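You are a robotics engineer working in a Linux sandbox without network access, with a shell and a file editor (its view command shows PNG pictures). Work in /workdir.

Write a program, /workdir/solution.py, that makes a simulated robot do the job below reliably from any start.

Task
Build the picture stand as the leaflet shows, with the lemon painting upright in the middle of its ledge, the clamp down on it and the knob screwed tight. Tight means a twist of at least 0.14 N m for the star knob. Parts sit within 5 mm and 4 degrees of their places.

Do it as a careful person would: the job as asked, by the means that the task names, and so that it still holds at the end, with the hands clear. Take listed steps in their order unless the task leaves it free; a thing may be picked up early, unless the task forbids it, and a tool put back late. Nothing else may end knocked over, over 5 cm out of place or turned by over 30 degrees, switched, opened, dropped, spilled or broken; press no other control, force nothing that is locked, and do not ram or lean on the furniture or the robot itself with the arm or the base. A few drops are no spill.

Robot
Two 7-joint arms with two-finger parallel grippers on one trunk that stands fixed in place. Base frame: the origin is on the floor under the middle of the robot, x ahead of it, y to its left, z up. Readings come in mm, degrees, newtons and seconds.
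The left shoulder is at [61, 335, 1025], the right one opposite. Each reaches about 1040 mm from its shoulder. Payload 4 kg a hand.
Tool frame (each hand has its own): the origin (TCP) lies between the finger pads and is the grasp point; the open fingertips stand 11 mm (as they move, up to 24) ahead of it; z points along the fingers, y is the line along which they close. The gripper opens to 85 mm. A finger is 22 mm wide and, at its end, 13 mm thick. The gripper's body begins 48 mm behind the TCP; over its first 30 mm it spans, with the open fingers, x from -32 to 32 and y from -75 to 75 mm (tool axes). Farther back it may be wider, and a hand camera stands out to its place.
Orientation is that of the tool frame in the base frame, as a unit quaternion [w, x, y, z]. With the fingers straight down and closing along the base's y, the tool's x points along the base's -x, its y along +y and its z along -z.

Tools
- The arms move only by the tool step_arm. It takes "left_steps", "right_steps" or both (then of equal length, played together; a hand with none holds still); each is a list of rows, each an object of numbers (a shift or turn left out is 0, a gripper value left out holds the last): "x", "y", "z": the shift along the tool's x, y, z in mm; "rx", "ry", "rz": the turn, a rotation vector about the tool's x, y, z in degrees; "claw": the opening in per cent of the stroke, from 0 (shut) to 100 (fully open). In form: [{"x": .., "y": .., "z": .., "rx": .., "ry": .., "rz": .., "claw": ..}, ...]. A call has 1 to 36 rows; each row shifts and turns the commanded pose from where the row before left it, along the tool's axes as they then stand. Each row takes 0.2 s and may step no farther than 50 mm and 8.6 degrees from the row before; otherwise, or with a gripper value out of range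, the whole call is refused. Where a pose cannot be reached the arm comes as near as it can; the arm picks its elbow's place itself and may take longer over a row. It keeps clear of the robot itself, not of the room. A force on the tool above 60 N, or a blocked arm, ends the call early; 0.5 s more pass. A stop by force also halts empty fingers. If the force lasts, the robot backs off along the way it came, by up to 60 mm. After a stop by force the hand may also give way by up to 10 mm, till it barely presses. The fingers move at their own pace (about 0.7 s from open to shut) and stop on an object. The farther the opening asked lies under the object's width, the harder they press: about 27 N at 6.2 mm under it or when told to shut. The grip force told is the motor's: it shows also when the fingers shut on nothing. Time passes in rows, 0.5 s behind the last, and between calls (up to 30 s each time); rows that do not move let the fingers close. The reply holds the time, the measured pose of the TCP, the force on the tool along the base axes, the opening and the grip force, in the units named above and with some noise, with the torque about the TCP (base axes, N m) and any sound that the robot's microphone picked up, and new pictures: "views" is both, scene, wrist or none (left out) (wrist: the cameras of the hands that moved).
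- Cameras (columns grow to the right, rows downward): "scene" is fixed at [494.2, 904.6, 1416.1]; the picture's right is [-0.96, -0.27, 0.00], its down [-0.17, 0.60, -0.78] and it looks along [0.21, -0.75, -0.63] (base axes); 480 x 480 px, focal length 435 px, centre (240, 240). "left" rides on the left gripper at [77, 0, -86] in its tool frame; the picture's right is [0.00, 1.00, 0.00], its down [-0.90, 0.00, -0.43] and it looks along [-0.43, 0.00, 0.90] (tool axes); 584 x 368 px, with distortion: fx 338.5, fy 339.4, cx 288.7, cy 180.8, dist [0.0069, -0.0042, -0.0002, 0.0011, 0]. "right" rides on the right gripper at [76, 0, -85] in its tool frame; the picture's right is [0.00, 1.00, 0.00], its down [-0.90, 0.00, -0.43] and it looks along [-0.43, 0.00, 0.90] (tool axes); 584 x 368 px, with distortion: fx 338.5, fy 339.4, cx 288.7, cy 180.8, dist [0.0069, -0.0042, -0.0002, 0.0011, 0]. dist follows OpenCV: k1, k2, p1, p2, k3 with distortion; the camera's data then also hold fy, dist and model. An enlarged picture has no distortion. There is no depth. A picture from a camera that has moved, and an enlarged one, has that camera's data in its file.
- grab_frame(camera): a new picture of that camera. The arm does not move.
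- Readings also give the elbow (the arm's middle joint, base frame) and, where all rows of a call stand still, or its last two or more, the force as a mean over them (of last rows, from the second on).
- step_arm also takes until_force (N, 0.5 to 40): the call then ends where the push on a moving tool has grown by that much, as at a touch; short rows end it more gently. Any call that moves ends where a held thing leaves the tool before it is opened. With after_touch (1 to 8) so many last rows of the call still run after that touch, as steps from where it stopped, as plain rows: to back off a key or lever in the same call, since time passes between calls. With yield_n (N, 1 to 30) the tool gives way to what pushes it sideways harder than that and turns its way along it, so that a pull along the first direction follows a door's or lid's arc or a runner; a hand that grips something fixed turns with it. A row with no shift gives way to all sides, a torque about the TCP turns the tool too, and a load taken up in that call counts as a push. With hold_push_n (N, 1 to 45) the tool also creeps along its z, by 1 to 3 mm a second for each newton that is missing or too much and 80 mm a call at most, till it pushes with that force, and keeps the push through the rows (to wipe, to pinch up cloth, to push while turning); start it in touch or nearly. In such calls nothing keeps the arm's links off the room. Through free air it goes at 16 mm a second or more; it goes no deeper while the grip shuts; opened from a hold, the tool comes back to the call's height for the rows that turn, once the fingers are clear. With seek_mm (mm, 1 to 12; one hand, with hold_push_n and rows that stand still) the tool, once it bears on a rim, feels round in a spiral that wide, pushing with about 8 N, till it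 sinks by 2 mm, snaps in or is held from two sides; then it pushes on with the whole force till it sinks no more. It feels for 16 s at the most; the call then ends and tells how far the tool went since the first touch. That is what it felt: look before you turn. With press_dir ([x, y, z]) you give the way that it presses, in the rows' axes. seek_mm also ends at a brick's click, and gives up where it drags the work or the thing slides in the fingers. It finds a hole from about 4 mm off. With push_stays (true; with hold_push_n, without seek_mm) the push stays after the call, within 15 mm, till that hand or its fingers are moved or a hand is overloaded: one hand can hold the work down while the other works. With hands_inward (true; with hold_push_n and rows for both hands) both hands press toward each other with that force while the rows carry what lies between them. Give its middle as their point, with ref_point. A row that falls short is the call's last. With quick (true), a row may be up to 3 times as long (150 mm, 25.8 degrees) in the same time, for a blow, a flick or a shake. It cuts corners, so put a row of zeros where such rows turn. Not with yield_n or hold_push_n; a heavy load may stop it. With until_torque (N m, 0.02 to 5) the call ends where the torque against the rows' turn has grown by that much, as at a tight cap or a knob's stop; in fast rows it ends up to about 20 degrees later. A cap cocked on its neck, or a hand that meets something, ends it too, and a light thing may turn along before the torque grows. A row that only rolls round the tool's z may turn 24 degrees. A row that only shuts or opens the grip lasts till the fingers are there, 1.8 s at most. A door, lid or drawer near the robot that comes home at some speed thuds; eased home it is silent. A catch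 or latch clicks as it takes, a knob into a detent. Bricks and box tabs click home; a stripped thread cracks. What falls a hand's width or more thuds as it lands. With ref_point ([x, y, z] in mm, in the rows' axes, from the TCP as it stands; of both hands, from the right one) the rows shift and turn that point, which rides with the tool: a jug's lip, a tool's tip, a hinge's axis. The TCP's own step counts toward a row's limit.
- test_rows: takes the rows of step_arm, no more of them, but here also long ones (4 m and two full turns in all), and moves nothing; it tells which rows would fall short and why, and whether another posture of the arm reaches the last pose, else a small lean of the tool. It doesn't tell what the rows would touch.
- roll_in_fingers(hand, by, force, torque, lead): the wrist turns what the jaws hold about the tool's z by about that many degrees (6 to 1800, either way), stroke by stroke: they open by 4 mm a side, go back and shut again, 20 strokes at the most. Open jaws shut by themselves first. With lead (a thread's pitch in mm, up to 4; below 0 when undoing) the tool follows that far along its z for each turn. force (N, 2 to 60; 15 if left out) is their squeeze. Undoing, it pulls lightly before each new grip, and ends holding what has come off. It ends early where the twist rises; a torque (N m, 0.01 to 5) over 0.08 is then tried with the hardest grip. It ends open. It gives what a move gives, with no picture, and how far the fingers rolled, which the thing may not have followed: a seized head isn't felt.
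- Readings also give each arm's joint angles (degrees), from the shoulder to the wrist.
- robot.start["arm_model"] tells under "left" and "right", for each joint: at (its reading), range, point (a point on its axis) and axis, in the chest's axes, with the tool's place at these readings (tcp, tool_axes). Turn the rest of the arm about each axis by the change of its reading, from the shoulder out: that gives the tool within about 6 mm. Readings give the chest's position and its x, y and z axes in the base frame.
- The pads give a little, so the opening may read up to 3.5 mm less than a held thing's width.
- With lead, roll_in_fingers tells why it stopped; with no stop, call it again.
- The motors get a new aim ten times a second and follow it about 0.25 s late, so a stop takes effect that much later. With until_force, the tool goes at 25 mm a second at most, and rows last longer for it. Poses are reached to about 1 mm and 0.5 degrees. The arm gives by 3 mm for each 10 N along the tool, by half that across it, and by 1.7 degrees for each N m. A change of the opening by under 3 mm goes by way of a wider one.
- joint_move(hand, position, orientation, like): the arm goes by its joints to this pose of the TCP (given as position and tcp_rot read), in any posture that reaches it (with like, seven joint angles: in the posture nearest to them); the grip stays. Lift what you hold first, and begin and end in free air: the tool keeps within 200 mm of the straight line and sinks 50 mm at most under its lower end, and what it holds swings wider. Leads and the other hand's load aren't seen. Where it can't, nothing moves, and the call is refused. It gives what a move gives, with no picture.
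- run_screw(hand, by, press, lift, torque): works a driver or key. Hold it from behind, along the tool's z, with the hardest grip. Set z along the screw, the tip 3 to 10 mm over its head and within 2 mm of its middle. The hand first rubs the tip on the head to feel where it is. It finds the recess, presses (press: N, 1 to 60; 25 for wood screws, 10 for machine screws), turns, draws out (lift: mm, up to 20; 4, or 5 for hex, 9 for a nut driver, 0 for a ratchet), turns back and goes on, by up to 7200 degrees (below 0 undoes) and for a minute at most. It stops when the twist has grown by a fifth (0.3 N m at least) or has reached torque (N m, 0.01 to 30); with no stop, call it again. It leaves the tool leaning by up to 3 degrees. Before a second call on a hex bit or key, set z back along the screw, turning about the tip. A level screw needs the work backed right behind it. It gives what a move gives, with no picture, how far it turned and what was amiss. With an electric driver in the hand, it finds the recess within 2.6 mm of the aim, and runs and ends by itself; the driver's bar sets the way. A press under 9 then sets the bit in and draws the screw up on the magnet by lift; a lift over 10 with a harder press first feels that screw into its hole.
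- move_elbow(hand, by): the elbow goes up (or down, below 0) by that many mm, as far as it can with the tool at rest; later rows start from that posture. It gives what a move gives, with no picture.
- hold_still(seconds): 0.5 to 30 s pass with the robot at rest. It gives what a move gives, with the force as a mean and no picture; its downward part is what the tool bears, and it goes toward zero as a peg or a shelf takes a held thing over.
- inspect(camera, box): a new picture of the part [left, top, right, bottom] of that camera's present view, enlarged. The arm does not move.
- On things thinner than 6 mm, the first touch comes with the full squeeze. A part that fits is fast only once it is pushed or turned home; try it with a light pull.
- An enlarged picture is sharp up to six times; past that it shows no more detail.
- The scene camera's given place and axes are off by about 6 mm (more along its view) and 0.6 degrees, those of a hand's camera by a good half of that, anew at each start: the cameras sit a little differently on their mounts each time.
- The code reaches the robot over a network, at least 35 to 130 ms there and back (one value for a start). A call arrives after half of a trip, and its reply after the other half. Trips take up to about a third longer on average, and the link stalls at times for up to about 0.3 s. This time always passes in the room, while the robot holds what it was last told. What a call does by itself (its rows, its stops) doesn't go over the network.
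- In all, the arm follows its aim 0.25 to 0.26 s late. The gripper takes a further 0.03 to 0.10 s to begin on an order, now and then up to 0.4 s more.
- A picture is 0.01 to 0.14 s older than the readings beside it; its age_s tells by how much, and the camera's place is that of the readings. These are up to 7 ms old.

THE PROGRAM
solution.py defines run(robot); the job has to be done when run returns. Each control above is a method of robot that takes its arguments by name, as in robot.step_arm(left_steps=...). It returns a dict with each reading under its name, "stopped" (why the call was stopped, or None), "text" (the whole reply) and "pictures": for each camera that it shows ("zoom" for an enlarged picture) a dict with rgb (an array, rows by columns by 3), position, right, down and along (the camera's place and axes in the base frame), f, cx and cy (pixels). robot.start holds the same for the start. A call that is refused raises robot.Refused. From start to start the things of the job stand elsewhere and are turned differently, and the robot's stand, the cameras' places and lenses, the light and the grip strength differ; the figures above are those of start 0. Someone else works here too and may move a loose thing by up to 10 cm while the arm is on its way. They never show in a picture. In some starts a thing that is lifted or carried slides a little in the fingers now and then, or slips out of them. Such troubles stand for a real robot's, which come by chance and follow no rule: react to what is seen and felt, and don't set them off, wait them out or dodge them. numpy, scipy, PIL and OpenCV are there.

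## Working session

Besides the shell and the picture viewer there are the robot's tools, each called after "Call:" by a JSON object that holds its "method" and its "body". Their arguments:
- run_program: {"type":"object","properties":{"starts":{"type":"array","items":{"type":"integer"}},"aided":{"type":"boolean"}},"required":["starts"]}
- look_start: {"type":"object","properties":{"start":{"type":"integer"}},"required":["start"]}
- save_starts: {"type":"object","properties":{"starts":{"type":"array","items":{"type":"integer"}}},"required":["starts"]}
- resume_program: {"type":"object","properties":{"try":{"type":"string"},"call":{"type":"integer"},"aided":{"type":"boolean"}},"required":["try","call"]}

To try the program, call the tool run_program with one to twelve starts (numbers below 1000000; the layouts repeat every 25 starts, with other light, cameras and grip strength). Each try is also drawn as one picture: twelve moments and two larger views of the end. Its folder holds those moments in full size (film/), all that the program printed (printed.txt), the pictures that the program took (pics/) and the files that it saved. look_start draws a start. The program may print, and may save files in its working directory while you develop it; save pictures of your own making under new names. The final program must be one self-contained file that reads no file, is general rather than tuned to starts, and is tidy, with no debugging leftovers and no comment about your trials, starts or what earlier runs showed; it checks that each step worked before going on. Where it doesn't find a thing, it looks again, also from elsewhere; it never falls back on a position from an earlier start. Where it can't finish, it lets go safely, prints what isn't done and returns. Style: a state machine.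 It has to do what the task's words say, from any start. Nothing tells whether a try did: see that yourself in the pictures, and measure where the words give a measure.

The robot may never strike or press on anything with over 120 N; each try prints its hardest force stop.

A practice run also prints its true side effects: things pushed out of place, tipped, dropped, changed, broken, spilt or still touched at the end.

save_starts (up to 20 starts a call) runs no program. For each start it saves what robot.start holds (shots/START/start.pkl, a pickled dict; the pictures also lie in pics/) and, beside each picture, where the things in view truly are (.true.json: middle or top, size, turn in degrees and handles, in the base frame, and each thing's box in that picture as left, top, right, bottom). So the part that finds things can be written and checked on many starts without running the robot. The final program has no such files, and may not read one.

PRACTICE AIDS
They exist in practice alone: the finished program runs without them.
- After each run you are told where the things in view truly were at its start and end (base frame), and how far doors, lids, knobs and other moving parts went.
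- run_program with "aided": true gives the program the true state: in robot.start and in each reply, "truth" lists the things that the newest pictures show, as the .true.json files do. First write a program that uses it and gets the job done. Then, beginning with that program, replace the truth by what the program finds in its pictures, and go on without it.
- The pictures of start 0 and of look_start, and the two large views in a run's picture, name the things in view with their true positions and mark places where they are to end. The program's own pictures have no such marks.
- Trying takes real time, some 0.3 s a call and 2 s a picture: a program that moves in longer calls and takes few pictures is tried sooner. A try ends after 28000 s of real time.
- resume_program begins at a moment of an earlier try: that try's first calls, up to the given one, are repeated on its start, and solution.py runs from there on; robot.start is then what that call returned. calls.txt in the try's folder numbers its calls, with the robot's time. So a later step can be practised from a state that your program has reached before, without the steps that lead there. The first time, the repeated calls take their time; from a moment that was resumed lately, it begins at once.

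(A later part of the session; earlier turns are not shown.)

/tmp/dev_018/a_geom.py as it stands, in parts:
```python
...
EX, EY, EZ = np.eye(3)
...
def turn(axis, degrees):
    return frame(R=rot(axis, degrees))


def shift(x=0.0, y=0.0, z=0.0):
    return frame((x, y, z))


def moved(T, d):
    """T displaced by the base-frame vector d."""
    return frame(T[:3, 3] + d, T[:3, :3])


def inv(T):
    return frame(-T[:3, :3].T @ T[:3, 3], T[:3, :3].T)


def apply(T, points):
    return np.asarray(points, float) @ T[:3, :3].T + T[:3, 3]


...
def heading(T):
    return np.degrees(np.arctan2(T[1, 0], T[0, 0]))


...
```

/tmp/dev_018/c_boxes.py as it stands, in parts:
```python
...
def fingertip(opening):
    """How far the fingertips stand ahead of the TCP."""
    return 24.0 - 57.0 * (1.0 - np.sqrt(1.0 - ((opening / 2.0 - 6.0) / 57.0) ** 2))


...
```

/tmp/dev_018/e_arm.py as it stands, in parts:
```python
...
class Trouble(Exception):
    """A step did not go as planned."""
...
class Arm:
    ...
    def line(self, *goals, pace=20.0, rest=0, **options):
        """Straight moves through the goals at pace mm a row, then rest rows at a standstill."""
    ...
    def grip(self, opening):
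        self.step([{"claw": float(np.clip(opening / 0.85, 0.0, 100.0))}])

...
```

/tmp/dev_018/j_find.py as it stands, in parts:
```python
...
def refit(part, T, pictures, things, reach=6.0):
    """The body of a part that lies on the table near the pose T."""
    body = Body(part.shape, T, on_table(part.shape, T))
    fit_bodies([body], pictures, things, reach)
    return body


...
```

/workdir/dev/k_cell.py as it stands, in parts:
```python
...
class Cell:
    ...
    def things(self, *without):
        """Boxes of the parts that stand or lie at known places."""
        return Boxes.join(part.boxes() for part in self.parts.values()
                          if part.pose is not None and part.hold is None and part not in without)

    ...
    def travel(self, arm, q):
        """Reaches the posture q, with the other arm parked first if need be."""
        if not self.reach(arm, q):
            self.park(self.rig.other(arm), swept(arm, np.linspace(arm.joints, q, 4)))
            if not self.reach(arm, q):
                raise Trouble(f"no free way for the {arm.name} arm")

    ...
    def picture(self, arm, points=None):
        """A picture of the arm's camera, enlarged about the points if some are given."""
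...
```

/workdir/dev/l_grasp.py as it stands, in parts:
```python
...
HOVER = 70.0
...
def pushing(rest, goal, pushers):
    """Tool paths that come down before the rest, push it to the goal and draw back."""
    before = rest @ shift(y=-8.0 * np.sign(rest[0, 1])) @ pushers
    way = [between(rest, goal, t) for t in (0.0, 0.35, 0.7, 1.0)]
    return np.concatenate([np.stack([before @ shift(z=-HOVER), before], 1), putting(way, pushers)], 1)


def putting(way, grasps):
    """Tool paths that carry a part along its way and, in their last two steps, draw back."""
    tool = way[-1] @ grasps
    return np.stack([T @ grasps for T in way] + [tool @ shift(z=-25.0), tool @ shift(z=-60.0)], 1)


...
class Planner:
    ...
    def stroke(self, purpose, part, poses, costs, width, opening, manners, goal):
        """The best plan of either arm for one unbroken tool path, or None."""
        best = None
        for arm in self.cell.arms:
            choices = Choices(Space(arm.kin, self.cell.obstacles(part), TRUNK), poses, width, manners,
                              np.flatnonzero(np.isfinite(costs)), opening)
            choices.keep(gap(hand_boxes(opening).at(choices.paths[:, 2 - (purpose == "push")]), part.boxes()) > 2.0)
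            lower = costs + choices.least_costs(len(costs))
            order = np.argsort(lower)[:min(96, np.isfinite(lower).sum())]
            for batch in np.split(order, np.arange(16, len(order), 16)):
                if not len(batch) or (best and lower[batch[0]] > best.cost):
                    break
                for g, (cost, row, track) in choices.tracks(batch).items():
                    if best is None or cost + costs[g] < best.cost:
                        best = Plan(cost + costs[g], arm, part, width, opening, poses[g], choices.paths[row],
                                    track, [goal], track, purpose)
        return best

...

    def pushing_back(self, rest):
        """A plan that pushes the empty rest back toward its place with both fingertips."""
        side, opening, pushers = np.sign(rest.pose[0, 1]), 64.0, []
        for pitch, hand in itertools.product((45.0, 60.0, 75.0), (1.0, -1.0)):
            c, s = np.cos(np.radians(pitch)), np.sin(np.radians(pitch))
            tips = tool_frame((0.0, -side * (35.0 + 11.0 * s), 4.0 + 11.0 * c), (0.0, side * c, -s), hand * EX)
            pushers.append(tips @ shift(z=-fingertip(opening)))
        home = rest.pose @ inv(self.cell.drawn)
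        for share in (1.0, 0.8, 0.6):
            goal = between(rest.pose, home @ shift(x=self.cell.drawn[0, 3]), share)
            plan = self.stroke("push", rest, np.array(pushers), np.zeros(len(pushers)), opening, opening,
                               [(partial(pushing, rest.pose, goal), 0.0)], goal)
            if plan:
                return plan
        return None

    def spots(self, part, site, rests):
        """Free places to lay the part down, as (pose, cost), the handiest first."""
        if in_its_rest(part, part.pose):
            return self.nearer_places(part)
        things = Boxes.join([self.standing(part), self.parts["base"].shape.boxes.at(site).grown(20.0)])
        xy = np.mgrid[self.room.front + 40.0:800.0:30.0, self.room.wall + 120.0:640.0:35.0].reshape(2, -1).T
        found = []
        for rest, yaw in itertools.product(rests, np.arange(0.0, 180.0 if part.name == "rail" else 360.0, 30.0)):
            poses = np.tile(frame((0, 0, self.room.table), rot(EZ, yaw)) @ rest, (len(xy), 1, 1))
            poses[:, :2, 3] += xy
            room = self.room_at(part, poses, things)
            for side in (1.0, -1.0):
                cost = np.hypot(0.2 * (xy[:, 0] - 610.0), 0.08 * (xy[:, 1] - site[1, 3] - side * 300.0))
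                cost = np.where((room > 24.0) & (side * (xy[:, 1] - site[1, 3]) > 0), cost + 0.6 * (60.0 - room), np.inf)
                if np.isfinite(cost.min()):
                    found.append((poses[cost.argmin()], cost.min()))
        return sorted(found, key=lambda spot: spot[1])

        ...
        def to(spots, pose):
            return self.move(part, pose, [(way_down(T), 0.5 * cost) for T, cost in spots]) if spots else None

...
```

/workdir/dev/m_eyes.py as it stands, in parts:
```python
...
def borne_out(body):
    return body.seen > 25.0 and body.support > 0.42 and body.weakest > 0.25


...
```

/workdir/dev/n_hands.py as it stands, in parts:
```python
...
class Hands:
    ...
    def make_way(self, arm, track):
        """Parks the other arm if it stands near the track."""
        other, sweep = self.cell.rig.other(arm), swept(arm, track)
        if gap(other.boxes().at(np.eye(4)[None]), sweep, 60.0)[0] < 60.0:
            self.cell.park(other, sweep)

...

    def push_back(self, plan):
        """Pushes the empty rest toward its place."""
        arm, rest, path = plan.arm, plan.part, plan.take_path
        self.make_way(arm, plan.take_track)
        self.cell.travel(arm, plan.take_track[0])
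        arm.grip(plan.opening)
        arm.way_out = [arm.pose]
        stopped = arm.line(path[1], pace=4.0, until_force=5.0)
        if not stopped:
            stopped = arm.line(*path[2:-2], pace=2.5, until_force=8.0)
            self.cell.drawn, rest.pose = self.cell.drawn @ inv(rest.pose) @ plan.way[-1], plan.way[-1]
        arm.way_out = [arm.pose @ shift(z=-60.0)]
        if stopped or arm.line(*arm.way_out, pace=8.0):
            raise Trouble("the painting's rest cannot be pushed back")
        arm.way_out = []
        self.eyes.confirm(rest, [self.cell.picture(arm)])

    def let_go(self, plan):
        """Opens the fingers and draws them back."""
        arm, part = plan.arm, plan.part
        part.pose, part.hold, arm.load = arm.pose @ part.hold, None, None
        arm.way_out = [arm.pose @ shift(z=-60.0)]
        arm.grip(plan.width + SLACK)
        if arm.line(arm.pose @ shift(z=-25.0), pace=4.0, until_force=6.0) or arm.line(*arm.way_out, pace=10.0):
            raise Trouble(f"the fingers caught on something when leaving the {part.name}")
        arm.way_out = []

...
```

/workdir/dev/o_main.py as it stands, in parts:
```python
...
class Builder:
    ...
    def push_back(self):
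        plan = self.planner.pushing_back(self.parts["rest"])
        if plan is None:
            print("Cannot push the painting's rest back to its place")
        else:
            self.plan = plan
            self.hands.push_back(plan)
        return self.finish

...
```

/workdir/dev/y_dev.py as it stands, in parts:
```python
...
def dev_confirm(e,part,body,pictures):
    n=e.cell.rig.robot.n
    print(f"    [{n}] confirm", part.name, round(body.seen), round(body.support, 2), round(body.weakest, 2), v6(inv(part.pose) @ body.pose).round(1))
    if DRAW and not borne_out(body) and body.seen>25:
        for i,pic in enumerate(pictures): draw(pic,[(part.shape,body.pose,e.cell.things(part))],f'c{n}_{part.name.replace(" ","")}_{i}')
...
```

```bash
cd /workdir/dev; python3 - <<'E'
s=open('l_grasp.py').read()
a=s.index('    def pushing_back(self, rest):'); b=s.index('    def spots(self, part, site, rests):')
s=s[:a]+'''    def pushing_back(self, rest):
        """A plan that pushes the empty rest toward its place with shut fingers, off its middle to turn it."""
        side, back = np.sign(rest.pose[0, 1]), inv(self.cell.drawn)
        yaw = 0.7 * heading(back)
        advance = max(0.7 * side * back[1, 3], 70.0 * abs(np.radians(yaw)))
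        touch = np.array([np.clip(5.0 * side * yaw, -48.0, 48.0), -35.0 * side, 0.0])
        ends, pushers = [(x, y, fingertip(0.0)) for x in (-11, 11) for y in (-13, 13)], []
        for pitch, slant, roll in itertools.product((50, 65, 80), (0, 25, -25, 50, -50), (0, 90, 180, 270)):
            T = turn(EZ, 90.0 * side + slant) @ turn(EY, 90.0 + pitch) @ turn(EZ, roll)
            tips = apply(T, ends)
            foremost = tips[np.argmax(side * tips[:, 1])]
            pushers.append(moved(T, touch - (*foremost[:2], tips[:, 2].min() - 4.0)))
        goal = rest.pose @ shift(y=side * advance) @ turn(EZ, yaw)
        return self.stroke("push", rest, np.array(pushers), np.zeros(len(pushers)), 0.0, 0.0,
                           [(partial(pushing, rest.pose, goal), 0.0)], goal)

'''+s[b:]
s=s.replace('''    return np.concatenate([np.stack([before @ shift(z=-HOVER), before], 1), putting(way, pushers)], 1)''','''    coming = np.stack([before @ shift(z=-back) for back in (HOVER, HOVER / 2, 0.0)], 1)
    return np.concatenate([coming, putting(way, pushers)], 1)''')
s=s.replace('''choices.paths[:, 2 - (purpose == "push")]''','choices.paths[:, 2]')
open('l_grasp.py','w').write(s)

s=open('n_hands.py').read()
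a=s.index('    def push_back(self, plan):'); b=s.index('    def let_go(self, plan):')
s=s[:a]+'''    def push_back(self, plan):
        """Pushes the empty rest toward its place and looks where it has got to."""
        arm, rest, path = plan.arm, plan.part, plan.take_path
        self.make_way(arm, plan.take_track)
        self.cell.travel(arm, plan.take_track[0])
        arm.grip(0.0)
        stopped = arm.line(path[2], pace=4.0, until_force=5.0) or arm.line(*path[3:-2], pace=2.5, until_force=8.0)
        arm.line(arm.pose @ shift(z=-60.0), pace=8.0)
        arm.grip(60.0)
        pictures, step = [self.cell.picture(arm)], inv(rest.pose) @ plan.way[-1]
        guesses = [rest.pose @ shift(y=a * step[1, 3]) @ turn(EZ, b * heading(step))
                   for a, b in itertools.product((0.0, 0.4, 0.7, 1.0, 1.3), (0.0, 0.5, 0.8, 1.1, 1.4, 1.7))]
        body = max((refit(rest, T, pictures, self.cell.things(rest), 9.0) for T in guesses),
                   key=lambda body: body.support + body.weakest)
        dev_confirm(self.eyes, rest, body, pictures)  # DEV
        pose = body.pose if borne_out(body) else plan.way[-1]
        self.cell.drawn, rest.pose = self.cell.drawn @ inv(rest.pose) @ pose, pose
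        if stopped:
            raise Trouble("the painting's rest cannot be pushed back")

'''+s[b:]
open('n_hands.py','w').write(s)
s=open('o_main.py').read()
s=s.replace('''            print("Cannot push the painting's rest back to its place")
        else:
            self.plan = plan
            self.hands.push_back(plan)
        return self.finish''','''            print("Cannot push the painting's rest back to its place")
            return self.finish
        self.plan = plan
        self.hands.push_back(plan)
        return self.choose_move''')
open('o_main.py','w').write(s)
E
export OPENBLAS_NUM_THREADS=1; timeout 570 python3 /tmp/t13.py 3 | tail -1; cd ..; ./build.sh abcdefghijklmno y_dev.py; echo 4 > dev/PATIENCE
```

```text
== 3 [630. -73.] -90 40s base r5 mast l39 right l19 left  l20 [ledge->r19 [ 664. -532.]] ledge r13 rail l26 [DRAW r83 tip 31 by [-34.   0.] -52 grasp [  4.   0. 168.] 11s] paint r46 clamp r26 knob r51 PUSH r13 left (np.float64(32.730524751323514), np.float64(15.599999999999993)) 68
2785 ../solution.py
```

Call:
{"method": "run_program", "body": {"starts": [4,8], "aided": true}}

```text
start 4: the program ran to its end; ended at 919 s after 517 calls; force stops 0; side effects: teasel rail is still touched; picture: runs/019_start4/film.png
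truly, at the start (base frame, mm): stand base middle [636.0, 96.0, 766.0], turned -99.0 degrees; long mast middle [649.0, 295.0, 747.0], turned -93.0 degrees; side post middle [592.0, 350.0, 748.0], turned -94.0 degrees; side post middle [638.0, 396.0, 748.0], turned -91.0 degrees; canvas ledge middle [581.0, -263.0, 758.0], turned -94.0 degrees; top rail middle [680.0, 544.0, 749.0], turned -71.0 degrees; lemon painting middle [880.0, -168.0, 826.0], turned -92.0 degrees; canvas clamp middle [708.0, -125.0, 769.0], turned -50.0 degrees; star knob middle [621.0, -104.0, 761.0], turned 137.0 degrees; knob block middle [695.0, -245.0, 749.0], turned -90.0 degrees
truly, at the end (base frame, mm): stand base middle [668.0, 113.0, 766.0], turned -99.0 degrees; long mast middle [674.0, 115.0, 900.0], turned -98.0 degrees; side post middle [647.0, 25.0, 847.0], turned -99.0 degrees; side post middle [673.0, 203.0, 847.0], turned -99.0 degrees; canvas ledge middle [638.0, 118.0, 806.0], turned -99.0 degrees; top rail middle [687.0, 114.0, 950.0], turned -100.0 degrees; lemon painting middle [880.0, -168.0, 826.0], turned -92.0 degrees; canvas clamp middle [708.0, -125.0, 769.0], turned -50.0 degrees; leaflet middle [1025.0, 265.0, 873.0], turned -86.0 degrees; knob block middle [695.0, -245.0, 749.0], turned -90.0 degrees; painting rest middle [880.0, -168.0, 751.0], turned -92.0 degrees
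0.1 0.5] at[-3.5 5.6 46.1 0. -1.3 -1.4]
    at rail 39.8 True [-2.7 -0.3  0.2]
Trouble: the rail does not go home
[421] t=789 cpu=129 recover
[423] t=797 cpu=129 search
[423] t=797 cpu=129 choose_way
[423] t=797 cpu=129 carry
    [426] base 0.83 [-1.5 2.3 -0.9]; ledge 559 0.69 0.66 [-0.4 0.7 0.2 0.6 0.2 -0.2]
[427] t=801 cpu=130 insert
    [431] base 0.83 [ 0. -0. -0.]; ledge 562 0.74 0.73 [-0.4 0.7 0.1 0.6 0.3 -0.1]; HELD rail 1270 0.70 0.68 d[ 0.5 -0. -0.1 0.8 -0.5 0.7] at[ 0.9 -1.4 158.6  1.  0.3  1.2]
    [435] base 0.83 [ 0.  0.2 -0. ]; ledge 559 0.71 0.69 [-0.4 0.7 0.1 0.7 0.3 -0.1]; HELD rail 1364 0.69 0.66 d[ 0.2 -0. -0.2 0.1 -0.1 0.2] at[ -4.9  7.3 136.2 -0.9 -0.8 -0.1]
    at rail 31.8 False [-1.4 -1.2  5.1]
    [442] base 0.77 [0.1 0.5 0. ]; ledge 1112 0.72 0.70 [-0.3 0.8 0.3 0.7 0.1 -0.2]; HELD rail 1556 0.60 0.58 d[-0.5 0.  0.5 -0.3 0.2 -0.3] at[-3.  5.3 30.7 -1.6 -1.1 -3.1]
    at rail 17.9 True [-3.5 -0.8  2. ]
    [452] base 0.75 [-1.  1.6 -0.6]; ledge 1176 0.72 0.69 [-0.3 0.8 0.3 0.7 0. -0.1]; HELD rail 1500 0.63 0.60 d[ 0.5 0. -0.3 0.1 -0.8 -0.4] at[-3.6 4.7 24.9 -1.3 -0.1 -2.4]
    at rail 25.3 True [-5.1 -0.3  1.9]
    [462] base 0.76 [-2.5 3.8 -1.3]; ledge 1319 0.70 0.67 [-0.4 0.9 0.3 0.6 0.1 0. ]; HELD rail 1560 0.64 0.62 d[ 0.2 0.  0. -0. -0. -0.2] at[-3.7 5.4 31.9 -1.2 -1.5 -1.6]
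    at rail 19.2 True [-1.5  0.   0.6]
    [472] base 0.76 [-2.4 3.2 -1.2]; ledge 1440 0.67 0.65 [-0.4 0.8 0.3 0.6 0. -0.1]; HELD rail 1488 0.70 0.69 d[ 0.5 0. -0.  0.1 -1.3 0.6] at[-3.  3.8 26.8 -0.6 0.1 -2. ]
    at rail 19.2 True [-2.7 -0.5  0.4]
    [480] base 0.76 [-2. 3. -1.]; ledge 1519 0.65 0.62 [-0.5 1.1 0.3 0.6 0. -0. ]; HELD rail 1472 0.70 0.61 d[ 0.2 0.1 -0.1 0.3 -1.2 -0.1] at[-3.6 5.9 25.9 -0.6 -0. -1.8]
    at rail 12.5 True [-1.9 -1.   0.6]
    [489] base 0.70 [-4.1 5.2 -2.4]; ledge 1543 0.24 0.22 [-0.9 -3.4 -1.2 1. -0.6 1.1]; HELD rail 1323 0.63 0.50 d[ 1.2 0.  0. -0.4 -3.9 0.5] at[-2.3 3.9 21.2 -0.7 2.6 -0.7]
    at rail 19.4 True [-1.9 -2.1  0.6]
    [499] base 0.73 [-3.9 4.5 -1. ]; ledge 1514 0.28 0.26 [-1.3 -4.4 -1.1 1.1 -0.2 1.1]; HELD rail 1437 0.65 0.50 d[ 0.5 0. -0.2 0.1 -0.5 -0.1] at[-4.3 4.8 25.5 -0.4 -0. -2. ]
    at rail 19.7 True [-2.3  0.5  0.6]
    [509] base 0.75 [-3.3 4.3 -1.6]; ledge 1552 0.23 0.19 [-1.3 -4.9 -1.1 1.1 -0.2 1.6]; HELD rail 1401 0.62 0.49 d[ 0.5 -0. -0.1 -0.2 -1.3 0.1] at[-4.2 5.6 24.8 -0.4 0.1 -0.2]
    at rail 20.5 True [-2.2 -0.6  1.9]
Trouble: the rail does not go home
[515] t=919 cpu=145 give_up
GIVE UP

start 8: the program ran to its end; ended at 770 s after 370 calls; force stops 0; side effects: none; picture: runs/019_start8/film.png
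truly, at the start (base frame, mm): stand base middle [661.0, 98.0, 766.0], turned -178.0 degrees; long mast middle [672.0, 244.0, 747.0], turned -91.0 degrees; side post middle [615.0, 306.0, 748.0], turned -92.0 degrees; side post middle [620.0, 380.0, 748.0], turned -89.0 degrees; canvas ledge middle [533.0, -236.0, 758.0], turned 94.0 degrees; top rail middle [698.0, 492.0, 749.0], turned 179.0 degrees; lemon painting middle [894.0, -154.0, 826.0], turned -103.0 degrees; canvas clamp middle [635.0, -382.0, 769.0], turned -116.0 degrees; star knob middle [619.0, -176.0, 761.0], turned 124.0 degrees; knob block middle [695.0, -295.0, 749.0], turned -90.0 degrees
truly, at the end (base frame, mm): stand base middle [645.0, 52.0, 766.0], turned -87.0 degrees; long mast middle [649.0, 52.0, 900.0], turned -87.0 degrees; side post middle [632.0, 142.0, 847.0], turned -87.0 degrees; side post middle [641.0, -39.0, 847.0], turned -87.0 degrees; canvas ledge middle [878.0, 262.0, 758.0], turned 81.0 degrees; top rail middle [698.0, 492.0, 749.0], turned 179.0 degrees; lemon painting middle [894.0, -154.0, 826.0], turned -103.0 degrees; canvas clamp middle [635.0, -382.0, 769.0], turned -116.0 degrees; knob block middle [695.0, -295.0, 749.0], turned -90.0 degrees; painting rest middle [894.0, -154.0, 751.0], turned -103.0 degrees; leaflet middle [1011.0, 240.0, 873.0], turned -98.0 degrees
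e [-0.3  0.2  0.9]
    [277] base 0.50 [ 0.1 -0. -0. ]; right post 398 0.63 0.56 [ 0.2 1.  2.2 -1.4 -0.9 0.1]; HELD left post 743 0.54 0.44 d[ 0. -0. -0.1 -0.1 0. -0.1] at[ 1.5 0.8 36.6 0.2 -0.1 -0. ]
    at left post 27.4 True [ 0.4 -0.3  0.9]
    [285] base 0.50 [-0.4 0.  0.1]; right post 398 0.65 0.60 [ 0.2 1.1 2.4 -1.5 -0.9 0.1]; HELD left post 750 0.56 0.45 d[-0.1 0.  0.1 -0.2 -0.  0. ] at[-0.8 1.1 36.2 0.2 -0. -0.1]
    at left post 28.1 True [ 0.  -0.3  0.6]
    [294] base 0.50 [ 0.4 -0.1 -0.1]; right post 398 0.65 0.59 [ 0.1 1.2 2.5 -1.7 -1.  0.1]; HELD left post 741 0.56 0.46 d[ 0.1 -0. -0.1 -0.1 0.2 -0.1] at[-0.3 0. 37. -0.1 -0.1 0.9]
    at left post 0.4 True [-1.8 -1.2  3.1]
    [300] base 0.52 [-0.2 -0.6 0. ]; right post 400 0.64 0.56 [-0.1 1.2 2.7 -2. -1.1 0.1]; HELD left post 620 0.57 0.45 d[-0.9 -0. -0.3 -0. -0.7 -0.1] at[ 1.4 -1.3 -0.6 -1. -0.3 0.3]
    [306] base 0.64 [ 1.1 -1. -0.1]; left post 793 0.59 0.51 [-0.1 -0.9 -0.9 -1.2 -0.7 0.3]
    seated left post 1.2 1.5
[306] t=596 cpu=132 choose_move
[306] t=596 cpu=143 take ledge left cost 15 w 52 grasp [ 0.  3. 33.] [ 0.  -0.5 -0.9] [616. 334.]
    [313] confirm ledge 782 0.79 0.77 [ 0.2 -0.1 -0.  -0.  -0.   0. ]
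    [315] confirm ledge 869 0.72 0.69 [ 0.  -0.2 -0.  -0.   0.  -0.1]
    [317] confirm ledge 782 0.73 0.68 [ 0.  -0.2 -0.  -0.   0.   0. ]
[321] t=640 cpu=144 carry
   [324 joint_move] REFUSED it found no way there; nothing moved
   [325 joint_move] REFUSED it found no way there; nothing moved
[334] t=704 cpu=162 set_down
    [348] confirm ledge 1282 0.76 0.71 [ 0.6 -0.1  0.   0.   0.   0.2]
[348] t=722 cpu=163 search
[348] t=722 cpu=163 choose_move
[348] t=722 cpu=163 take ledge left cost 17 w 52 grasp [ 0. -6. 36.] [ 0.   0.7 -0.7] fits
    [352] confirm ledge 857 0.6 0.59 [ 0.   0.  -0.   0.   0.  -0.1]
    [354] confirm ledge 672 0.68 0.48 [ 0.5 -0.9 -0.   0.   0.   0.2]
    [356] confirm ledge 413 0.56 0.48 [-0.5  0.4 -0.   0.   0.  -0.2]
[360] t=744 cpu=164 carry
    [366] base 0.73 [ 0.4 -0.9 -0.1]; mast 619 0.16 0.04 [-2.7 2.7 0.4 -1.1 -0.5 0.5]; right post 466 0.22 0.16 [-0.1 -0.3 2.8 -1.4 -1.1 0.1]; left post 250 0.35 0.34 [-0.1 -1.2 -0.9 -1.6 -0.6 0.3]
   [367 joint_move] STOP stopped (left hand): the held thing left the tool; the commanded pose is now the measured one
   [367] heard thud, thud
Trouble: the left arm was stopped on its way: stopped (left hand): the held thing left the tool; the commanded pose is now the measured one
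[367] t=770 cpu=165 give_up
GIVE UP
```

```bash
cd /workdir; cut -c1-230 runs/019_start4/printed.txt | head -150
```

```text
[0] t=0 cpu=3 survey
table -0.34219608105823607 0.2508567787628919 [ 0.98 -0.28  2.97 -0.25  0.12 -0.02  3.23  2.63 -6.08 -0.09  0.08  0.09 -0.  ]
    base [0.79]
    painting [0.64]
    ledge [0.84, 0.35]
    mast [0.84, 0.75]
    rail [0.9]
    right post [0.83, 0.79]
    left post [0.79, 0.64]
    clamp [0.66]
    knob [0.7]
    block [0.72]
[32] t=74 cpu=27 search
[32] t=74 cpu=27 choose_site
site [636.  96.] -99 588 []
site [630.  83.] -90 540 []
site [612.  83.] -90 538 []
site [625.  83.] -83 494 []
site [645.  83.] -87 501 []
site [618.  95.] -97 618 []
[32] t=74 cpu=57 choose_move
[32] t=74 cpu=57 take base left cost 4 w 52 grasp [ -2. -28.  39.] [ 0.3 -0.2 -0.9] [625.  83.]
    [35] confirm base 1133 0.83 0.81 [-0.3  0.5 -0.   0.  -0.  -0.1]
    [37] confirm base 871 0.77 0.74 [-0.1 -0.  -0.   0.  -0.   0. ]
    [39] confirm base 380 0.79 0.78 [-0.2 -0.1 -0.   0.  -0.   0. ]
[43] t=129 cpu=57 carry
[45] t=140 cpu=58 set_down
    [58] confirm base 2949 0.73 0.7 [ 0.3 -0.1 -0.  -0.  -0.   0.1]
[58] t=164 cpu=65 search
[58] t=164 cpu=65 choose_move
[58] t=164 cpu=65 take mast left cost 28 w 28 grasp [  0. -18.  55.] [0. 1. 0.] fits
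    [61] confirm mast 306 0.94 0.94 [0.1 0.  0.7 0.  0.1 0. ]
    [63] confirm mast 306 0.93 0.92 [ 0.1  0.   0.4  0.  -0.   0. ]
    [65] confirm mast 271 0.92 0.92 [0.1 0.  0.  0.  0.  0. ]
[69] t=184 cpu=66 carry
    [73] base 0.80 [ 0.5 -0.7 0. ]
   [74] heard thud
   [75 joint_move] STOP stopped (left hand): the held thing left the tool; the commanded pose is now the measured one
Trouble: the left arm was stopped on its way: stopped (left hand): the held thing left the tool; the commanded pose is now the measured one
[75] t=201 cpu=66 recover
[76] t=202 cpu=66 search
    [86] confirm base 862 0.75 0.74 [-0.2  0.  -0.  -0.  -0.  -0.1]
    [86] confirm right post 373 0.82 0.72 [ 0.1 -0.  -0.4 -0.   0.  -0. ]
    [86] confirm left post 316 0.81 0.66 [ 0.   0.  -0.4  0.   0.1 -0. ]
    [86] confirm ledge 0 0.0 0.0 [0. 0. 0. 0. 0. 0.]
    [86] confirm rail 1157 0.88 0.88 [ 0.  -0.2 -0.  -0.   0.   0. ]
    [86] confirm painting 268 0.78 0.63 [ 1.  -0.2  0.   0.   0.  -0. ]
    [86] confirm clamp 0 0.0 0.0 [0. 0. 0. 0. 0. 0.]
    [86] confirm knob 0 0.0 0.0 [0. 0. 0. 0. 0. 0.]
    [86] confirm block 0 0.0 0.0 [0. 0. 0. 0. 0. 0.]
    mast [0.79, 0.83]
[86] t=221 cpu=69 choose_move
[86] t=221 cpu=69 take mast left cost 77 w 28 grasp [  0. -22.  79.] [0.  1.  0.3] fits
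    [89] confirm mast 375 0.94 0.94 [ 0.2  0.   0.2  0.   0.1 -0. ]
    [91] confirm mast 338 0.94 0.94 [ 0.2  0.   0.   0.  -0.   0. ]
    [93] confirm mast 261 0.9 0.9 [-0.4  0.   0.   0.   0.  -0. ]
[96] t=239 cpu=69 carry
    [99] base 0.77 [-0.1 0.3 0.1]
[103] t=257 cpu=70 insert
    [107] base 0.74 [ 0.1 -0.1 -0.1]; HELD mast 705 0.76 0.53 d[-0.7 -0.  2.5 0.1 -9.3 0. ] at[ -0.1 -10.5 57.3 -9.1 -0.1  0.2]
Trouble: the mast has slid in the fingers
[107] t=258 cpu=71 recover
[108] t=261 cpu=71 search
[108] t=261 cpu=71 choose_way
[108] t=261 cpu=71 put_back
[115] t=284 cpu=71 search
    [126] confirm base 0 0.0 0.0 [0. 0. 0. 0. 0. 0.]
    [126] confirm right post 0 0.0 0.0 [0. 0. 0. 0. 0. 0.]
    [126] confirm left post 333 0.67 0.53 [-0.9 -0.  -0.3 -0.   0.3 -0. ]
    [126] confirm ledge 0 0.0 0.0 [0. 0. 0. 0. 0. 0.]
    [126] confirm rail 1136 0.89 0.88 [-0.3  0.1 -0.  -0.   0.   0. ]
    [126] confirm painting 0 0.0 0.0 [0. 0. 0. 0. 0. 0.]
    [126] confirm clamp 0 0.0 0.0 [0. 0. 0. 0. 0. 0.]
    [126] confirm knob 0 0.0 0.0 [0. 0. 0. 0. 0. 0.]
    [126] confirm block 0 0.0 0.0 [0. 0. 0. 0. 0. 0.]
    mast [0.83, 0.79]
[126] t=305 cpu=74 choose_move
[126] t=305 cpu=74 take mast left cost 74 w 28 grasp [  0. -22.  79.] [0.  1.  0.3] fits
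    [129] confirm mast 372 0.94 0.94 [0.1 0.  0.6 0.  0.1 0. ]
    [131] confirm mast 338 0.94 0.94 [-0.  0.  0.  0. -0. -0.]
    [133] confirm mast 262 0.9 0.9 [-0.1  0.   0.   0.   0.   0. ]
[136] t=322 cpu=74 carry
    [139] base 0.78 [ 0.1 -0.1 0.1]
   [142 joint_move] REFUSED it found no way there; nothing moved
[145] t=342 cpu=75 insert
    [149] base 0.74 [ 0.1 0. -0.1]; HELD mast 696 0.81 0.72 d[-2.5 -0.  0.3 0.2 -3.1 0.1] at[-0.1 -2.8 56.7 -3.1 0.1 0.1]
    [153] base 0.74 [-0.1 -0.1 0. ]; HELD mast 698 0.83 0.70 d[ 0.4 0.  0.2 0.2 -0.  0.1] at[ 0.1 -0.1 37. -0.1 0.1 0.3]
    at mast 1.0 False [-1.6  0.2  6.5]
    [160] base 0.79 [-0.2 0.1 0. ]; HELD mast 576 0.82 0.82 d[-0.  0.1 -0.1 0. -0.1 0. ] at[0.1 0.3 0.9 0.1 0. 0. ]
    [166] base 0.80 [0.2 0.1 0.1]; mast 644 0.75 0.75 [ 0.2 -0.  1. -0.9 0.  0.2]
    seated mast 1.0 0.9
[166] t=364 cpu=77 choose_move
[166] t=364 cpu=78 take right post left cost 21 w 20 grasp [  0. -19. 100.] [0. 1. 0.] fits
    [173] confirm right post 413 0.71 0.68 [ 0.1  0.   0.8 -0.   0.   0. ]
    [175] confirm right post 416 0.74 0.72 [-0.2 -0.   0.1 -0.   0.   0. ]
    [177] confirm right post 282 0.73 0.72 [ 0.2  0.   0.2 -0.  -0.   0. ]
[181] t=393 cpu=79 carry
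    [184] base 0.74 [-0.5 -0.2 -0. ]; mast 501 0.82 0.82 [ 0.1 -0.1 1. -0.9 -0.4 0.3]
[188] t=411 cpu=81 insert
    [192] base 0.66 [-0. -0.1 0. ]; mast 998 0.87 0.86 [-0.1 -0.2 1. -1.  0.  0.3]; HELD right post 658 0.68 0.62 d[ 0.8 -0. -0.1 0.1 0.  0.1] at[-0. -0.1 61. -0.1 0.2 -0.1]
    [197] base 0.69 [ 0.2 -0. -0. ]; mast 926 0.86 0.85 [-0.2 -0.2 1. -1.  0.1 0.3]; HELD right post 722 0.65 0.62 d[-0.1 -0. -0.3 0.  0.  0.2] at[-0.8 -0.5 37. -0.1 0.2 0.4]
    at right post 0.8 True [0.5 1.5 1. ]
    [203] base 0.69 [0.2 0.4 0. ]; mast 774 0.86 0.85 [-0.3 -0.2 1. -1.  0.  0.3]; HELD right post 560 0.66 0.45 d[ 0.3 -0.  0.  0.1 0.1 0.2] at[-0.2 -0.3 0.9 0.1 0.2 0.2]
    [209] base 0.71 [-0.2 -0.1 0. ]; right post 679 0.60 0.42 [ 0.5 -0.3 0.6 -0.9 0.1 0.2]
    seated right post 0.8 0.9
[209] t=440 cpu=90 choose_move
[209] t=440 cpu=91 take left post left cost 51 w 20 grasp [  0. -20. 110.] [0.  1.  0.3] fits
    [214] confirm left post 424 0.72 0.71 [ 1.3  0.   1.   0.  -0.4  0. ]
    [216] confirm left post 330 0.82 0.66 [-0.   0.   0.1 -0.   0.   0. ]
    [218] confirm left post 254 0.7 0.7 [-0.1 -0.  -0.  -0.  -0.  -0. ]
[222] t=465 cpu=92 carry
    [226] base 0.59 [0.2 0.5 0. ]; right post 320 0.75 0.72 [ 0.2 -0.1 0.6 -1.3 -0.4 0.2]
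   [227 joint_move] REFUSED it found no way there; nothing moved
[229] t=487 cpu=93 insert
    [233] base 0.54 [ 1.2 0.5 -0.1]; right post 320 0.75 0.72 [-0.1 0.  0.6 -1.8 -0.6 0.2]; HELD left post 707 0.65 0.57 d[ 0.4 -0.1 0. -0.  0.9 0. ] at[-0.7 0.2 60.5 0.9 -0.3 0.1]
    [240] base 0.55 [0. 0. 0.]; right post 323 0.84 0.83 [-0.3 0.2 0.6 -2.2 -0.7 0.2]; HELD left post 791 0.68 0.55 d[-0.2 -0.  0.3 0. -0.1 -0. ] at[ 0.1 -0.6 37.1 -0.3 -0.  0.1]
    at left post 25.7 True [-1.   1.2 -0.5]
    [248] base 0.54 [ 0.1 -0.1 -0. ]; right post 324 0.86 0.85 [-0.5 0.4 0.5 -2.6 -0.8 0.2]; HELD left post 799 0.67 0.53 d[ 0.2 -0. -0.1 0. -0.2 0.2] at[ 0.2 -1.4 34.8 -0.6 0.1 0.1]
    at left post 27.7 True [0.2 0.6 0.6]
    [256] base 0.55 [ 0. -0.2 0. ]; right post 326 0.88 0.87 [-0.6 0.5 0.5 -2.9 -0.9 0.2]; HELD left post 794 0.67 0.54 d[-0. -0.  0.2 0.1 0.  0. ] at[ 0.2 -1.5 36.9 -0.1 -0.1 0.1]
    at left post -0.4 False [0.9 1.5 4. ]
    [262] base 0.59 [-0.3 0.  0.2]; right post 326 0.89 0.88 [-0.7 0.6 0.5 -3. -0.9 0.2]; HELD left post 544 0.63 0.52 d[ 0.1 -0. -0.3 0.  0.3 0.3] at[-1.1 -0.2 -0.3 0.4 0.5 0.1]
    [268] base 0.66 [-0.6 -0.3 0. ]; left post 794 0.59 0.50 [-0.3 -0.5 -0.9 -0.9 0.1 0.1]
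    seated left post 1.1 0.9
[268] t=529 cpu=97 choose_move
[268] t=529 cpu=97 take ledge left cost 11 w 52 grasp [ 0. -9. 38.] [ 0.   0.7 -0.7] fits
    [274] confirm ledge 858 0.67 0.64 [-0.4 -0.1 -0.   0.  -0.  -0.2]
    [276] confirm ledge 665 0.74 0.69 [ 0.1 -0.1 -0.   0.   0.   0.1]
    [278] confirm ledge 421 0.67 0.65 [ 0.1  0.1 -0.   0.   0.   0. ]
[282] t=559 cpu=98 carry
    [285] base 0.68 [ 0.2 -0.5 0.1]; right post 501 0.21 0.12 [-0.6 0.5 0.5 -3.6 -1.  0.2]; left post 322 0.70 0.47 [-0.3 -0.4 -0.9 -0.9 0.1 0.1]
[289] t=583 cpu=106 insert
    [293] base 0.68 [ 0.1 -0.7 0. ]; right post 504 0.22 0.14 [-0.6 0.1 0.5 -3.7 -0.9 0.2]; left post 327 0.70 0.48 [-0.3 -0.3 -0.9 -0.9 0.1 0.1]; HELD ledge 898 0.79 0.68 d[ 0.7 0.  0.4 -0.2 0.1 -0.1] at[ -0.5  0.6 293.2  0.1  0.
    [298] base 0.69 [-0.1 0.1 -0. ]; right post 504 0.22 0.13 [-0.6 -0.2 0.5 -3.9 -0.9 0.2]; left post 318 0.69 0.48 [-0.3 -0.3 -0.9 -0.9 0.  0.1]; HELD ledge 1064 0.71 0.67 d[0.2 0. 0.5 0. 0.1 0.1] at[ -0.2  4.6 270.8 -1.1 -0.1 -
    at ledge 0.6 False [ 1.6  0.6 -0.5]
    [308] base 0.68 [ 0.  0.3 -0.2]; right post 912 0.34 0.32 [ 0.1 -1.6 0.4 -3.1 0.3 0.2]; left post 454 0.65 0.35 [-0.5 -0.3 -0.9 -0.8 -0.1 0.1]; HELD ledge 1543 0.61 0.60 d[-0.  0.1 0.2 0.1 -0.1 0. ] at[ 0.2 -0.5 0.5 0.2 0.1 0.
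    [314] base 0.76 [-0.5 0.4 0.1]; ledge 1762 0.54 0.50 [ 0.6 0.3 0.1 -0.3 0.  0. ]
    seated ledge 0.6 0.3
[314] t=634 cpu=109 choose_move
[314] t=634 cpu=110 take rail left cost 68 w 28 grasp [ 3.  0. 27.] [-0.7  0.  -0.7] fits
    [318] confirm rail 564 0.79 0.77 [-0.2  0.1 -0.  -0.  -0.  -0. ]
    [320] confirm rail 477 0.81 0.8 [-0.3 -0.2 -0.  -0.  -0.   0. ]
    [322] confirm rail 399 0.75 0.73 [-0.   0.2 -0.  -0.  -0.   0. ]
[326] t=657 cpu=110 carry
    [329] base 0.81 [ 0.2 -1.1 -0. ]; ledge 514 0.68 0.64 [ 0.6 0.2 0.1 -0.1 0.1 -0.1]
[331] t=669 cpu=111 insert
    [335] base 0.77 [-0.2 0.3 0. ]; ledge 517 0.71 0.69 [ 0.7 0.1 0.1 0.1 0.1 -0.1]; HELD rail 1259 0.72 0.65 d[-2.3 -0.  1.4 0.  3.  0.5] at[ 0.8  1.1 156.2  0.5 -2.8 -0.2]
    [341] base 0.79 [-0.1 0.2 -0. ]; ledge 517 0.72 0.70 [ 0.8 0.1 0.1 0.2 0.1 -0.1]; HELD rail 1322 0.71 0.67 d[-0.1 -0.  0.3 0.1 0. -0.1] at[ -0.4  7.7 135.4 -1.5 -0.3  0. ]
    at rail 29.3 False [-0.3  0.4  0.2]
    [351] base 0.76 [-0.1 0.2 -0.1]; ledge 1107 0.73 0.71 [0.5 0.4 0.3 0.3 0.1 0.1]; HELD rail 1545 0.62 0.58 d[-0.  0.  0.1 -0.6 0.1 -0.7] at[-1.9 2.6 29.6 -2.4 0.1 -0.3]
```

```bash
cd /workdir; cut -c1-230 runs/019_start8/printed.txt | head -125
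```

```text
[0] t=0 cpu=4 survey
table -0.35407290383735285 0.31464055762740323 [ 2.    1.27 -3.59  0.4   0.12 -0.08  1.27  1.95 -1.94 -0.25 -0.27 -0.28 -0.  ]
    base [0.83]
    painting [0.61]
    ledge [0.84]
    mast [0.84, 0.77]
    rail [0.9]
    right post [0.78, 0.78, 0.7, 0.64, 0.61]
    left post [0.78, 0.7, 0.61]
    clamp [0.68]
    knob [0.69, 0.4]
    block [0.67]
[33] t=76 cpu=29 search
[33] t=76 cpu=29 choose_site
site [630.  47.] -90 646 []
site [612.  47.] -90 652 []
site [625.  51.] -83 636 []
site [645.  51.] -87 636 []
site [618.  39.] -97 650 []
[33] t=76 cpu=55 choose_move
[33] t=76 cpu=55 take base right cost 8 w 52 grasp [  5. -28.  38.] [-0.5 -0.2 -0.8] [645.  51.]
    [36] confirm base 1141 0.1 0.07 [ 2.2  1.  -0.  -0.   0.  -0.5]
Trouble: the base is no longer where it was
[36] t=118 cpu=56 recover
[38] t=120 cpu=56 search
    [48] confirm mast 1512 0.86 0.78 [ 0.2  0.   0.6  0.  -0.   0. ]
    [48] confirm right post 416 0.8 0.65 [ 0.9 -0.   0.8 -0.  -0.2  0. ]
    [48] confirm left post 1131 0.86 0.61 [ 0.3  0.   0.7  0.  -0.1  0. ]
    [48] confirm ledge 449 0.79 0.79 [0.3 0.4 0.  0.  0.  0.1]
    [48] confirm rail 176 0.7 0.67 [ 0.5 -1.5 -0.   0.   0.   0.8]
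    [48] confirm painting 732 0.77 0.73 [ 0.4  0.6 -0.   0.  -0.  -0. ]
    [48] confirm clamp 0 0.0 0.0 [0. 0. 0. 0. 0. 0.]
    [48] confirm knob 0 0.0 0.0 [0. 0. 0. 0. 0. 0.]
    [48] confirm block 0 0.0 0.0 [0. 0. 0. 0. 0. 0.]
    base [0.85]
[48] t=141 cpu=58 choose_move
[48] t=141 cpu=59 take base right cost 10 w 52 grasp [  5. -28.  38.] [-0.5 -0.2 -0.8] [645.  51.]
    [53] confirm base 1128 0.78 0.74 [ 0.8 -0.4 -0.   0.   0.  -0. ]
    [55] confirm base 803 0.71 0.68 [ 0.   0.1 -0.   0.   0.  -0. ]
    [57] confirm base 503 0.59 0.23 [-1.1  0.1 -0.   0.   0.  -0.2]
Trouble: the base is no longer where it was
[57] t=160 cpu=59 recover
[59] t=166 cpu=59 search
    [70] confirm mast 1142 0.79 0.74 [ 0.3 -0.  -0.  -0.   0.   0. ]
    [70] confirm right post 155 0.81 0.67 [-0.5  0.  -0.5 -0.   0.3  0. ]
    [70] confirm left post 680 0.86 0.62 [-0.1 -0.   0.1 -0.   0.1  0. ]
    [70] confirm ledge 1628 0.79 0.78 [-0.3 -0.3 -0.  -0.   0.  -0. ]
    [70] confirm rail 321 0.72 0.71 [-1.   0.1  0.   0.  -0.  -0.4]
    [70] confirm painting 508 0.75 0.67 [ 0.3 -0.6 -0.   0.  -0.  -0.5]
    [70] confirm clamp 0 0.0 0.0 [0. 0. 0. 0. 0. 0.]
    [70] confirm knob 522 0.56 0.53 [-0.2 -0.2 -0.  -0.   0.   1.2]
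    [70] confirm block 392 0.62 0.59 [-0.6  0.   0.  -0.  -0.   0.4]
    base [0.81]
[70] t=187 cpu=62 choose_move
[70] t=187 cpu=62 take base right cost 10 w 52 grasp [  5. -28.  38.] [-0.5 -0.2 -0.8] [645.  51.]
    [75] confirm base 1123 0.78 0.74 [ 0.9  0.1 -0.   0.   0.  -0. ]
    [77] confirm base 820 0.72 0.7 [ 0.   0.1 -0.   0.   0.   0. ]
    [79] confirm base 519 0.62 0.6 [ 0.1 -0.  -0.   0.   0.  -0.3]
[83] t=212 cpu=63 carry
   [88 joint_move] REFUSED it found no way there; nothing moved
[91] t=239 cpu=65 set_down
    [104] confirm base 2853 0.59 0.54 [-0.7 -0.1 -0.   0.   0.   0.1]
[104] t=256 cpu=65 search
[104] t=256 cpu=65 choose_move
[104] t=256 cpu=66 take mast left cost 28 w 28 grasp [  0. -18.  55.] [0. 1. 0.] fits
    [107] confirm mast 312 0.92 0.9 [-0.9  0.   0.4  0.   0.  -0. ]
    [109] confirm mast 309 0.9 0.88 [-0.   0.  -0.1  0.  -0.  -0. ]
    [111] confirm mast 312 0.86 0.86 [-0.1  0.  -0.2  0.   0.  -0. ]
   [114 step_arm] STOP stopped in row 8 (left hand): the held thing left the tool; the commanded pose is now the measured one
Trouble: the mast did not come up
[114] t=275 cpu=66 recover
[117] t=281 cpu=66 search
    [127] confirm base 3932 0.71 0.7 [-0.2 -0.1 -0.   0.  -0.   0.1]
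    [127] confirm right post 1133 0.79 0.53 [-0.6  0.   0.1  0.  -0.1  0. ]
    [127] confirm left post 958 0.83 0.57 [-0.4  0.  -0.6  0.   0.   0. ]
    [127] confirm ledge 0 0.0 0.0 [0. 0. 0. 0. 0. 0.]
    [127] confirm rail 1154 0.81 0.77 [ 0.8  1.3 -0.   0.   0.  -0.4]
    [127] confirm painting 0 0.0 0.0 [0. 0. 0. 0. 0. 0.]
    [127] confirm clamp 0 0.0 0.0 [0. 0. 0. 0. 0. 0.]
    [127] confirm knob 0 0.0 0.0 [0. 0. 0. 0. 0. 0.]
    [127] confirm block 0 0.0 0.0 [0. 0. 0. 0. 0. 0.]
    mast [0.87, 0.76]
[127] t=300 cpu=69 choose_move
[127] t=300 cpu=69 take mast left cost 25 w 28 grasp [  0. -18.  55.] [0. 1. 0.] fits
    [130] confirm mast 309 0.92 0.89 [0.  0.  1.3 0.  0.  0. ]
    [132] confirm mast 312 0.89 0.85 [-0.1  0.   0.2  0.  -0.  -0. ]
    [134] confirm mast 315 0.85 0.84 [-0.2  0.  -0.5  0.   0.  -0. ]
[138] t=321 cpu=69 carry
    [141] base 0.63 [-0.5 0.2 -0.2]
[143] t=336 cpu=70 insert
    [147] base 0.67 [0.4 0. 0. ]; HELD mast 632 0.62 0.60 d[-0.2 -0. -0.2 -0. -0.1 0. ] at[ 0.3 -0. 59.6 0.  0.  0. ]
    [152] base 0.68 [ 0. -0. -0.]; HELD mast 690 0.63 0.62 d[-0.1 -0.  0.2 -0.1 -0.1 0.1] at[ 0.2 0.1 36.6 -0.1 0.1 -0. ]
    at mast 0.4 False [0.2 2.1 5.8]
    [158] base 0.70 [0.2 0.2 0. ]; HELD mast 533 0.57 0.54 d[ 0. -0. -0.3 -0.1 -0.1 -0. ] at[ 0.5 -0.2 0.4 0.1 -0.  0.1]
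    [164] base 0.73 [-0.1 0.2 0.1]; mast 613 0.63 0.54 [-0.2 -0.2 0.4 -0.9 0.1 0.4]
    seated mast 0.5 1.0
[164] t=358 cpu=72 choose_move
[164] t=358 cpu=72 take right post left cost 19 w 20 grasp [  0. -19.  85.] [0. 1. 0.] fits
    [169] confirm right post 391 0.79 0.64 [ 0.   0.  -0.2  0.  -0.  -0. ]
    [171] confirm right post 388 0.77 0.7 [ 0.  0.  0.  0.  0. -0.]
    [173] confirm right post 305 0.69 0.67 [ 0.   0.   0.2 -0.  -0.  -0. ]
[176] t=383 cpu=74 carry
    [179] base 0.68 [-1. -0.5 -0.1]; mast 474 0.55 0.55 [-0.2 0.2 0.4 -0.9 0.1 0.4]
[182] t=397 cpu=75 insert
    [186] base 0.67 [0.5 0.3 0. ]; mast 745 0.64 0.58 [ 0.1 0.3 0.4 -0.5 0.4 0.4]; HELD right post 651 0.75 0.72 d[-0.9 -0.  1.5 -0.1 -0.1 -0. ] at[ 0.5 1.5 59.3 -0.1 -0. -0.2]
    [191] base 0.68 [-0. -0. -0.]; mast 649 0.66 0.58 [ 0.3 0.2 0.4 -0.4 0.3 0.4]; HELD right post 699 0.73 0.70 d[ 0.1 -0. -0.1 -0.2 0. -0. ] at[-0.9 0.1 37.1 0.1 0.1 0.1]
    at right post 26.0 True [ 0.2  0.1 -0.8]
    [201] base 0.69 [-0.1 -0.2 -0. ]; mast 647 0.65 0.58 [ 0.5 0.2 0.4 -0.4 0.3 0.4]; HELD right post 703 0.72 0.69 d[ 0. -0.  0.1 -0.1 0.1 -0. ] at[-0.1 -0.8 35.4 -0.2 -0.3 0. ]
    at right post 0.6 False [-1.2  0.7  5.2]
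    [208] base 0.68 [-0.1 0.1 -0. ]; mast 577 0.70 0.62 [ 0.5 -0.3 0.4 -0.6 0.2 0.5]; HELD right post 671 0.65 0.61 d[ 0.2 0.  0.2 0.  0. -0.3] at[ 1.2 0.4 0.8 0.1 -0.2 0.1]
    [214] base 0.73 [0. 0.1 0. ]; right post 759 0.66 0.62 [ 0.8 0.4 1. -0.3 -0.1 0.1]
    seated right post 1.3 0.3
[214] t=431 cpu=78 choose_move
[214] t=431 cpu=78 take left post left cost 40 w 20 grasp [  0. -20.  95.] [0.  1.  0.3] fits
    [218] confirm left post 425 0.78 0.7 [-0.1  0.   0.2  0.  -0.  -0. ]
    [220] confirm left post 369 0.83 0.72 [ 0.1  0.  -0.  -0.   0.  -0. ]
    [222] confirm left post 296 0.71 0.7 [-0.1  0.   0.2 -0.   0.  -0. ]
[225] t=452 cpu=79 carry
    [228] base 0.54 [-0.6 1.5 0.2]; right post 395 0.59 0.59 [ 0.7 0.6 1. -0.6 -0.5 0.1]
[230] t=467 cpu=80 insert
    [234] base 0.49 [ 0.3 0.9 -0.1]; right post 395 0.61 0.61 [ 0.6 0.7 1.2 -0.7 -0.6 0.1]; HELD left post 763 0.60 0.52 d[-0.7 -0.  1.1 -0.2 0.6 -0.2] at[ 0.8 -0.2 59.4 0.4 -0.2 -0.1]
    [241] base 0.50 [ 0.1 -0.4 0. ]; right post 395 0.62 0.62 [ 0.5 0.7 1.4 -0.8 -0.7 0.1]; HELD left post 751 0.56 0.46 d[ 0.5 -0.  0.3 -0. -0.4 0. ] at[-0.7 0.2 36.6 -0.4 0.3 -0. ]
    at left post 28.0 True [ 0.  -0.4 -0.3]
    [251] base 0.50 [-0.1 0.1 0. ]; right post 395 0.62 0.57 [ 0.4 0.8 1.6 -0.9 -0.7 0.1]; HELD left post 747 0.56 0.47 d[-0.2 -0. -0.2 -0.  0. -0. ] at[-0.  0.3 36.6 -0.1 -0.1 -0.1]
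    at left post 26.7 True [-1.2 -1.2  1.2]
```

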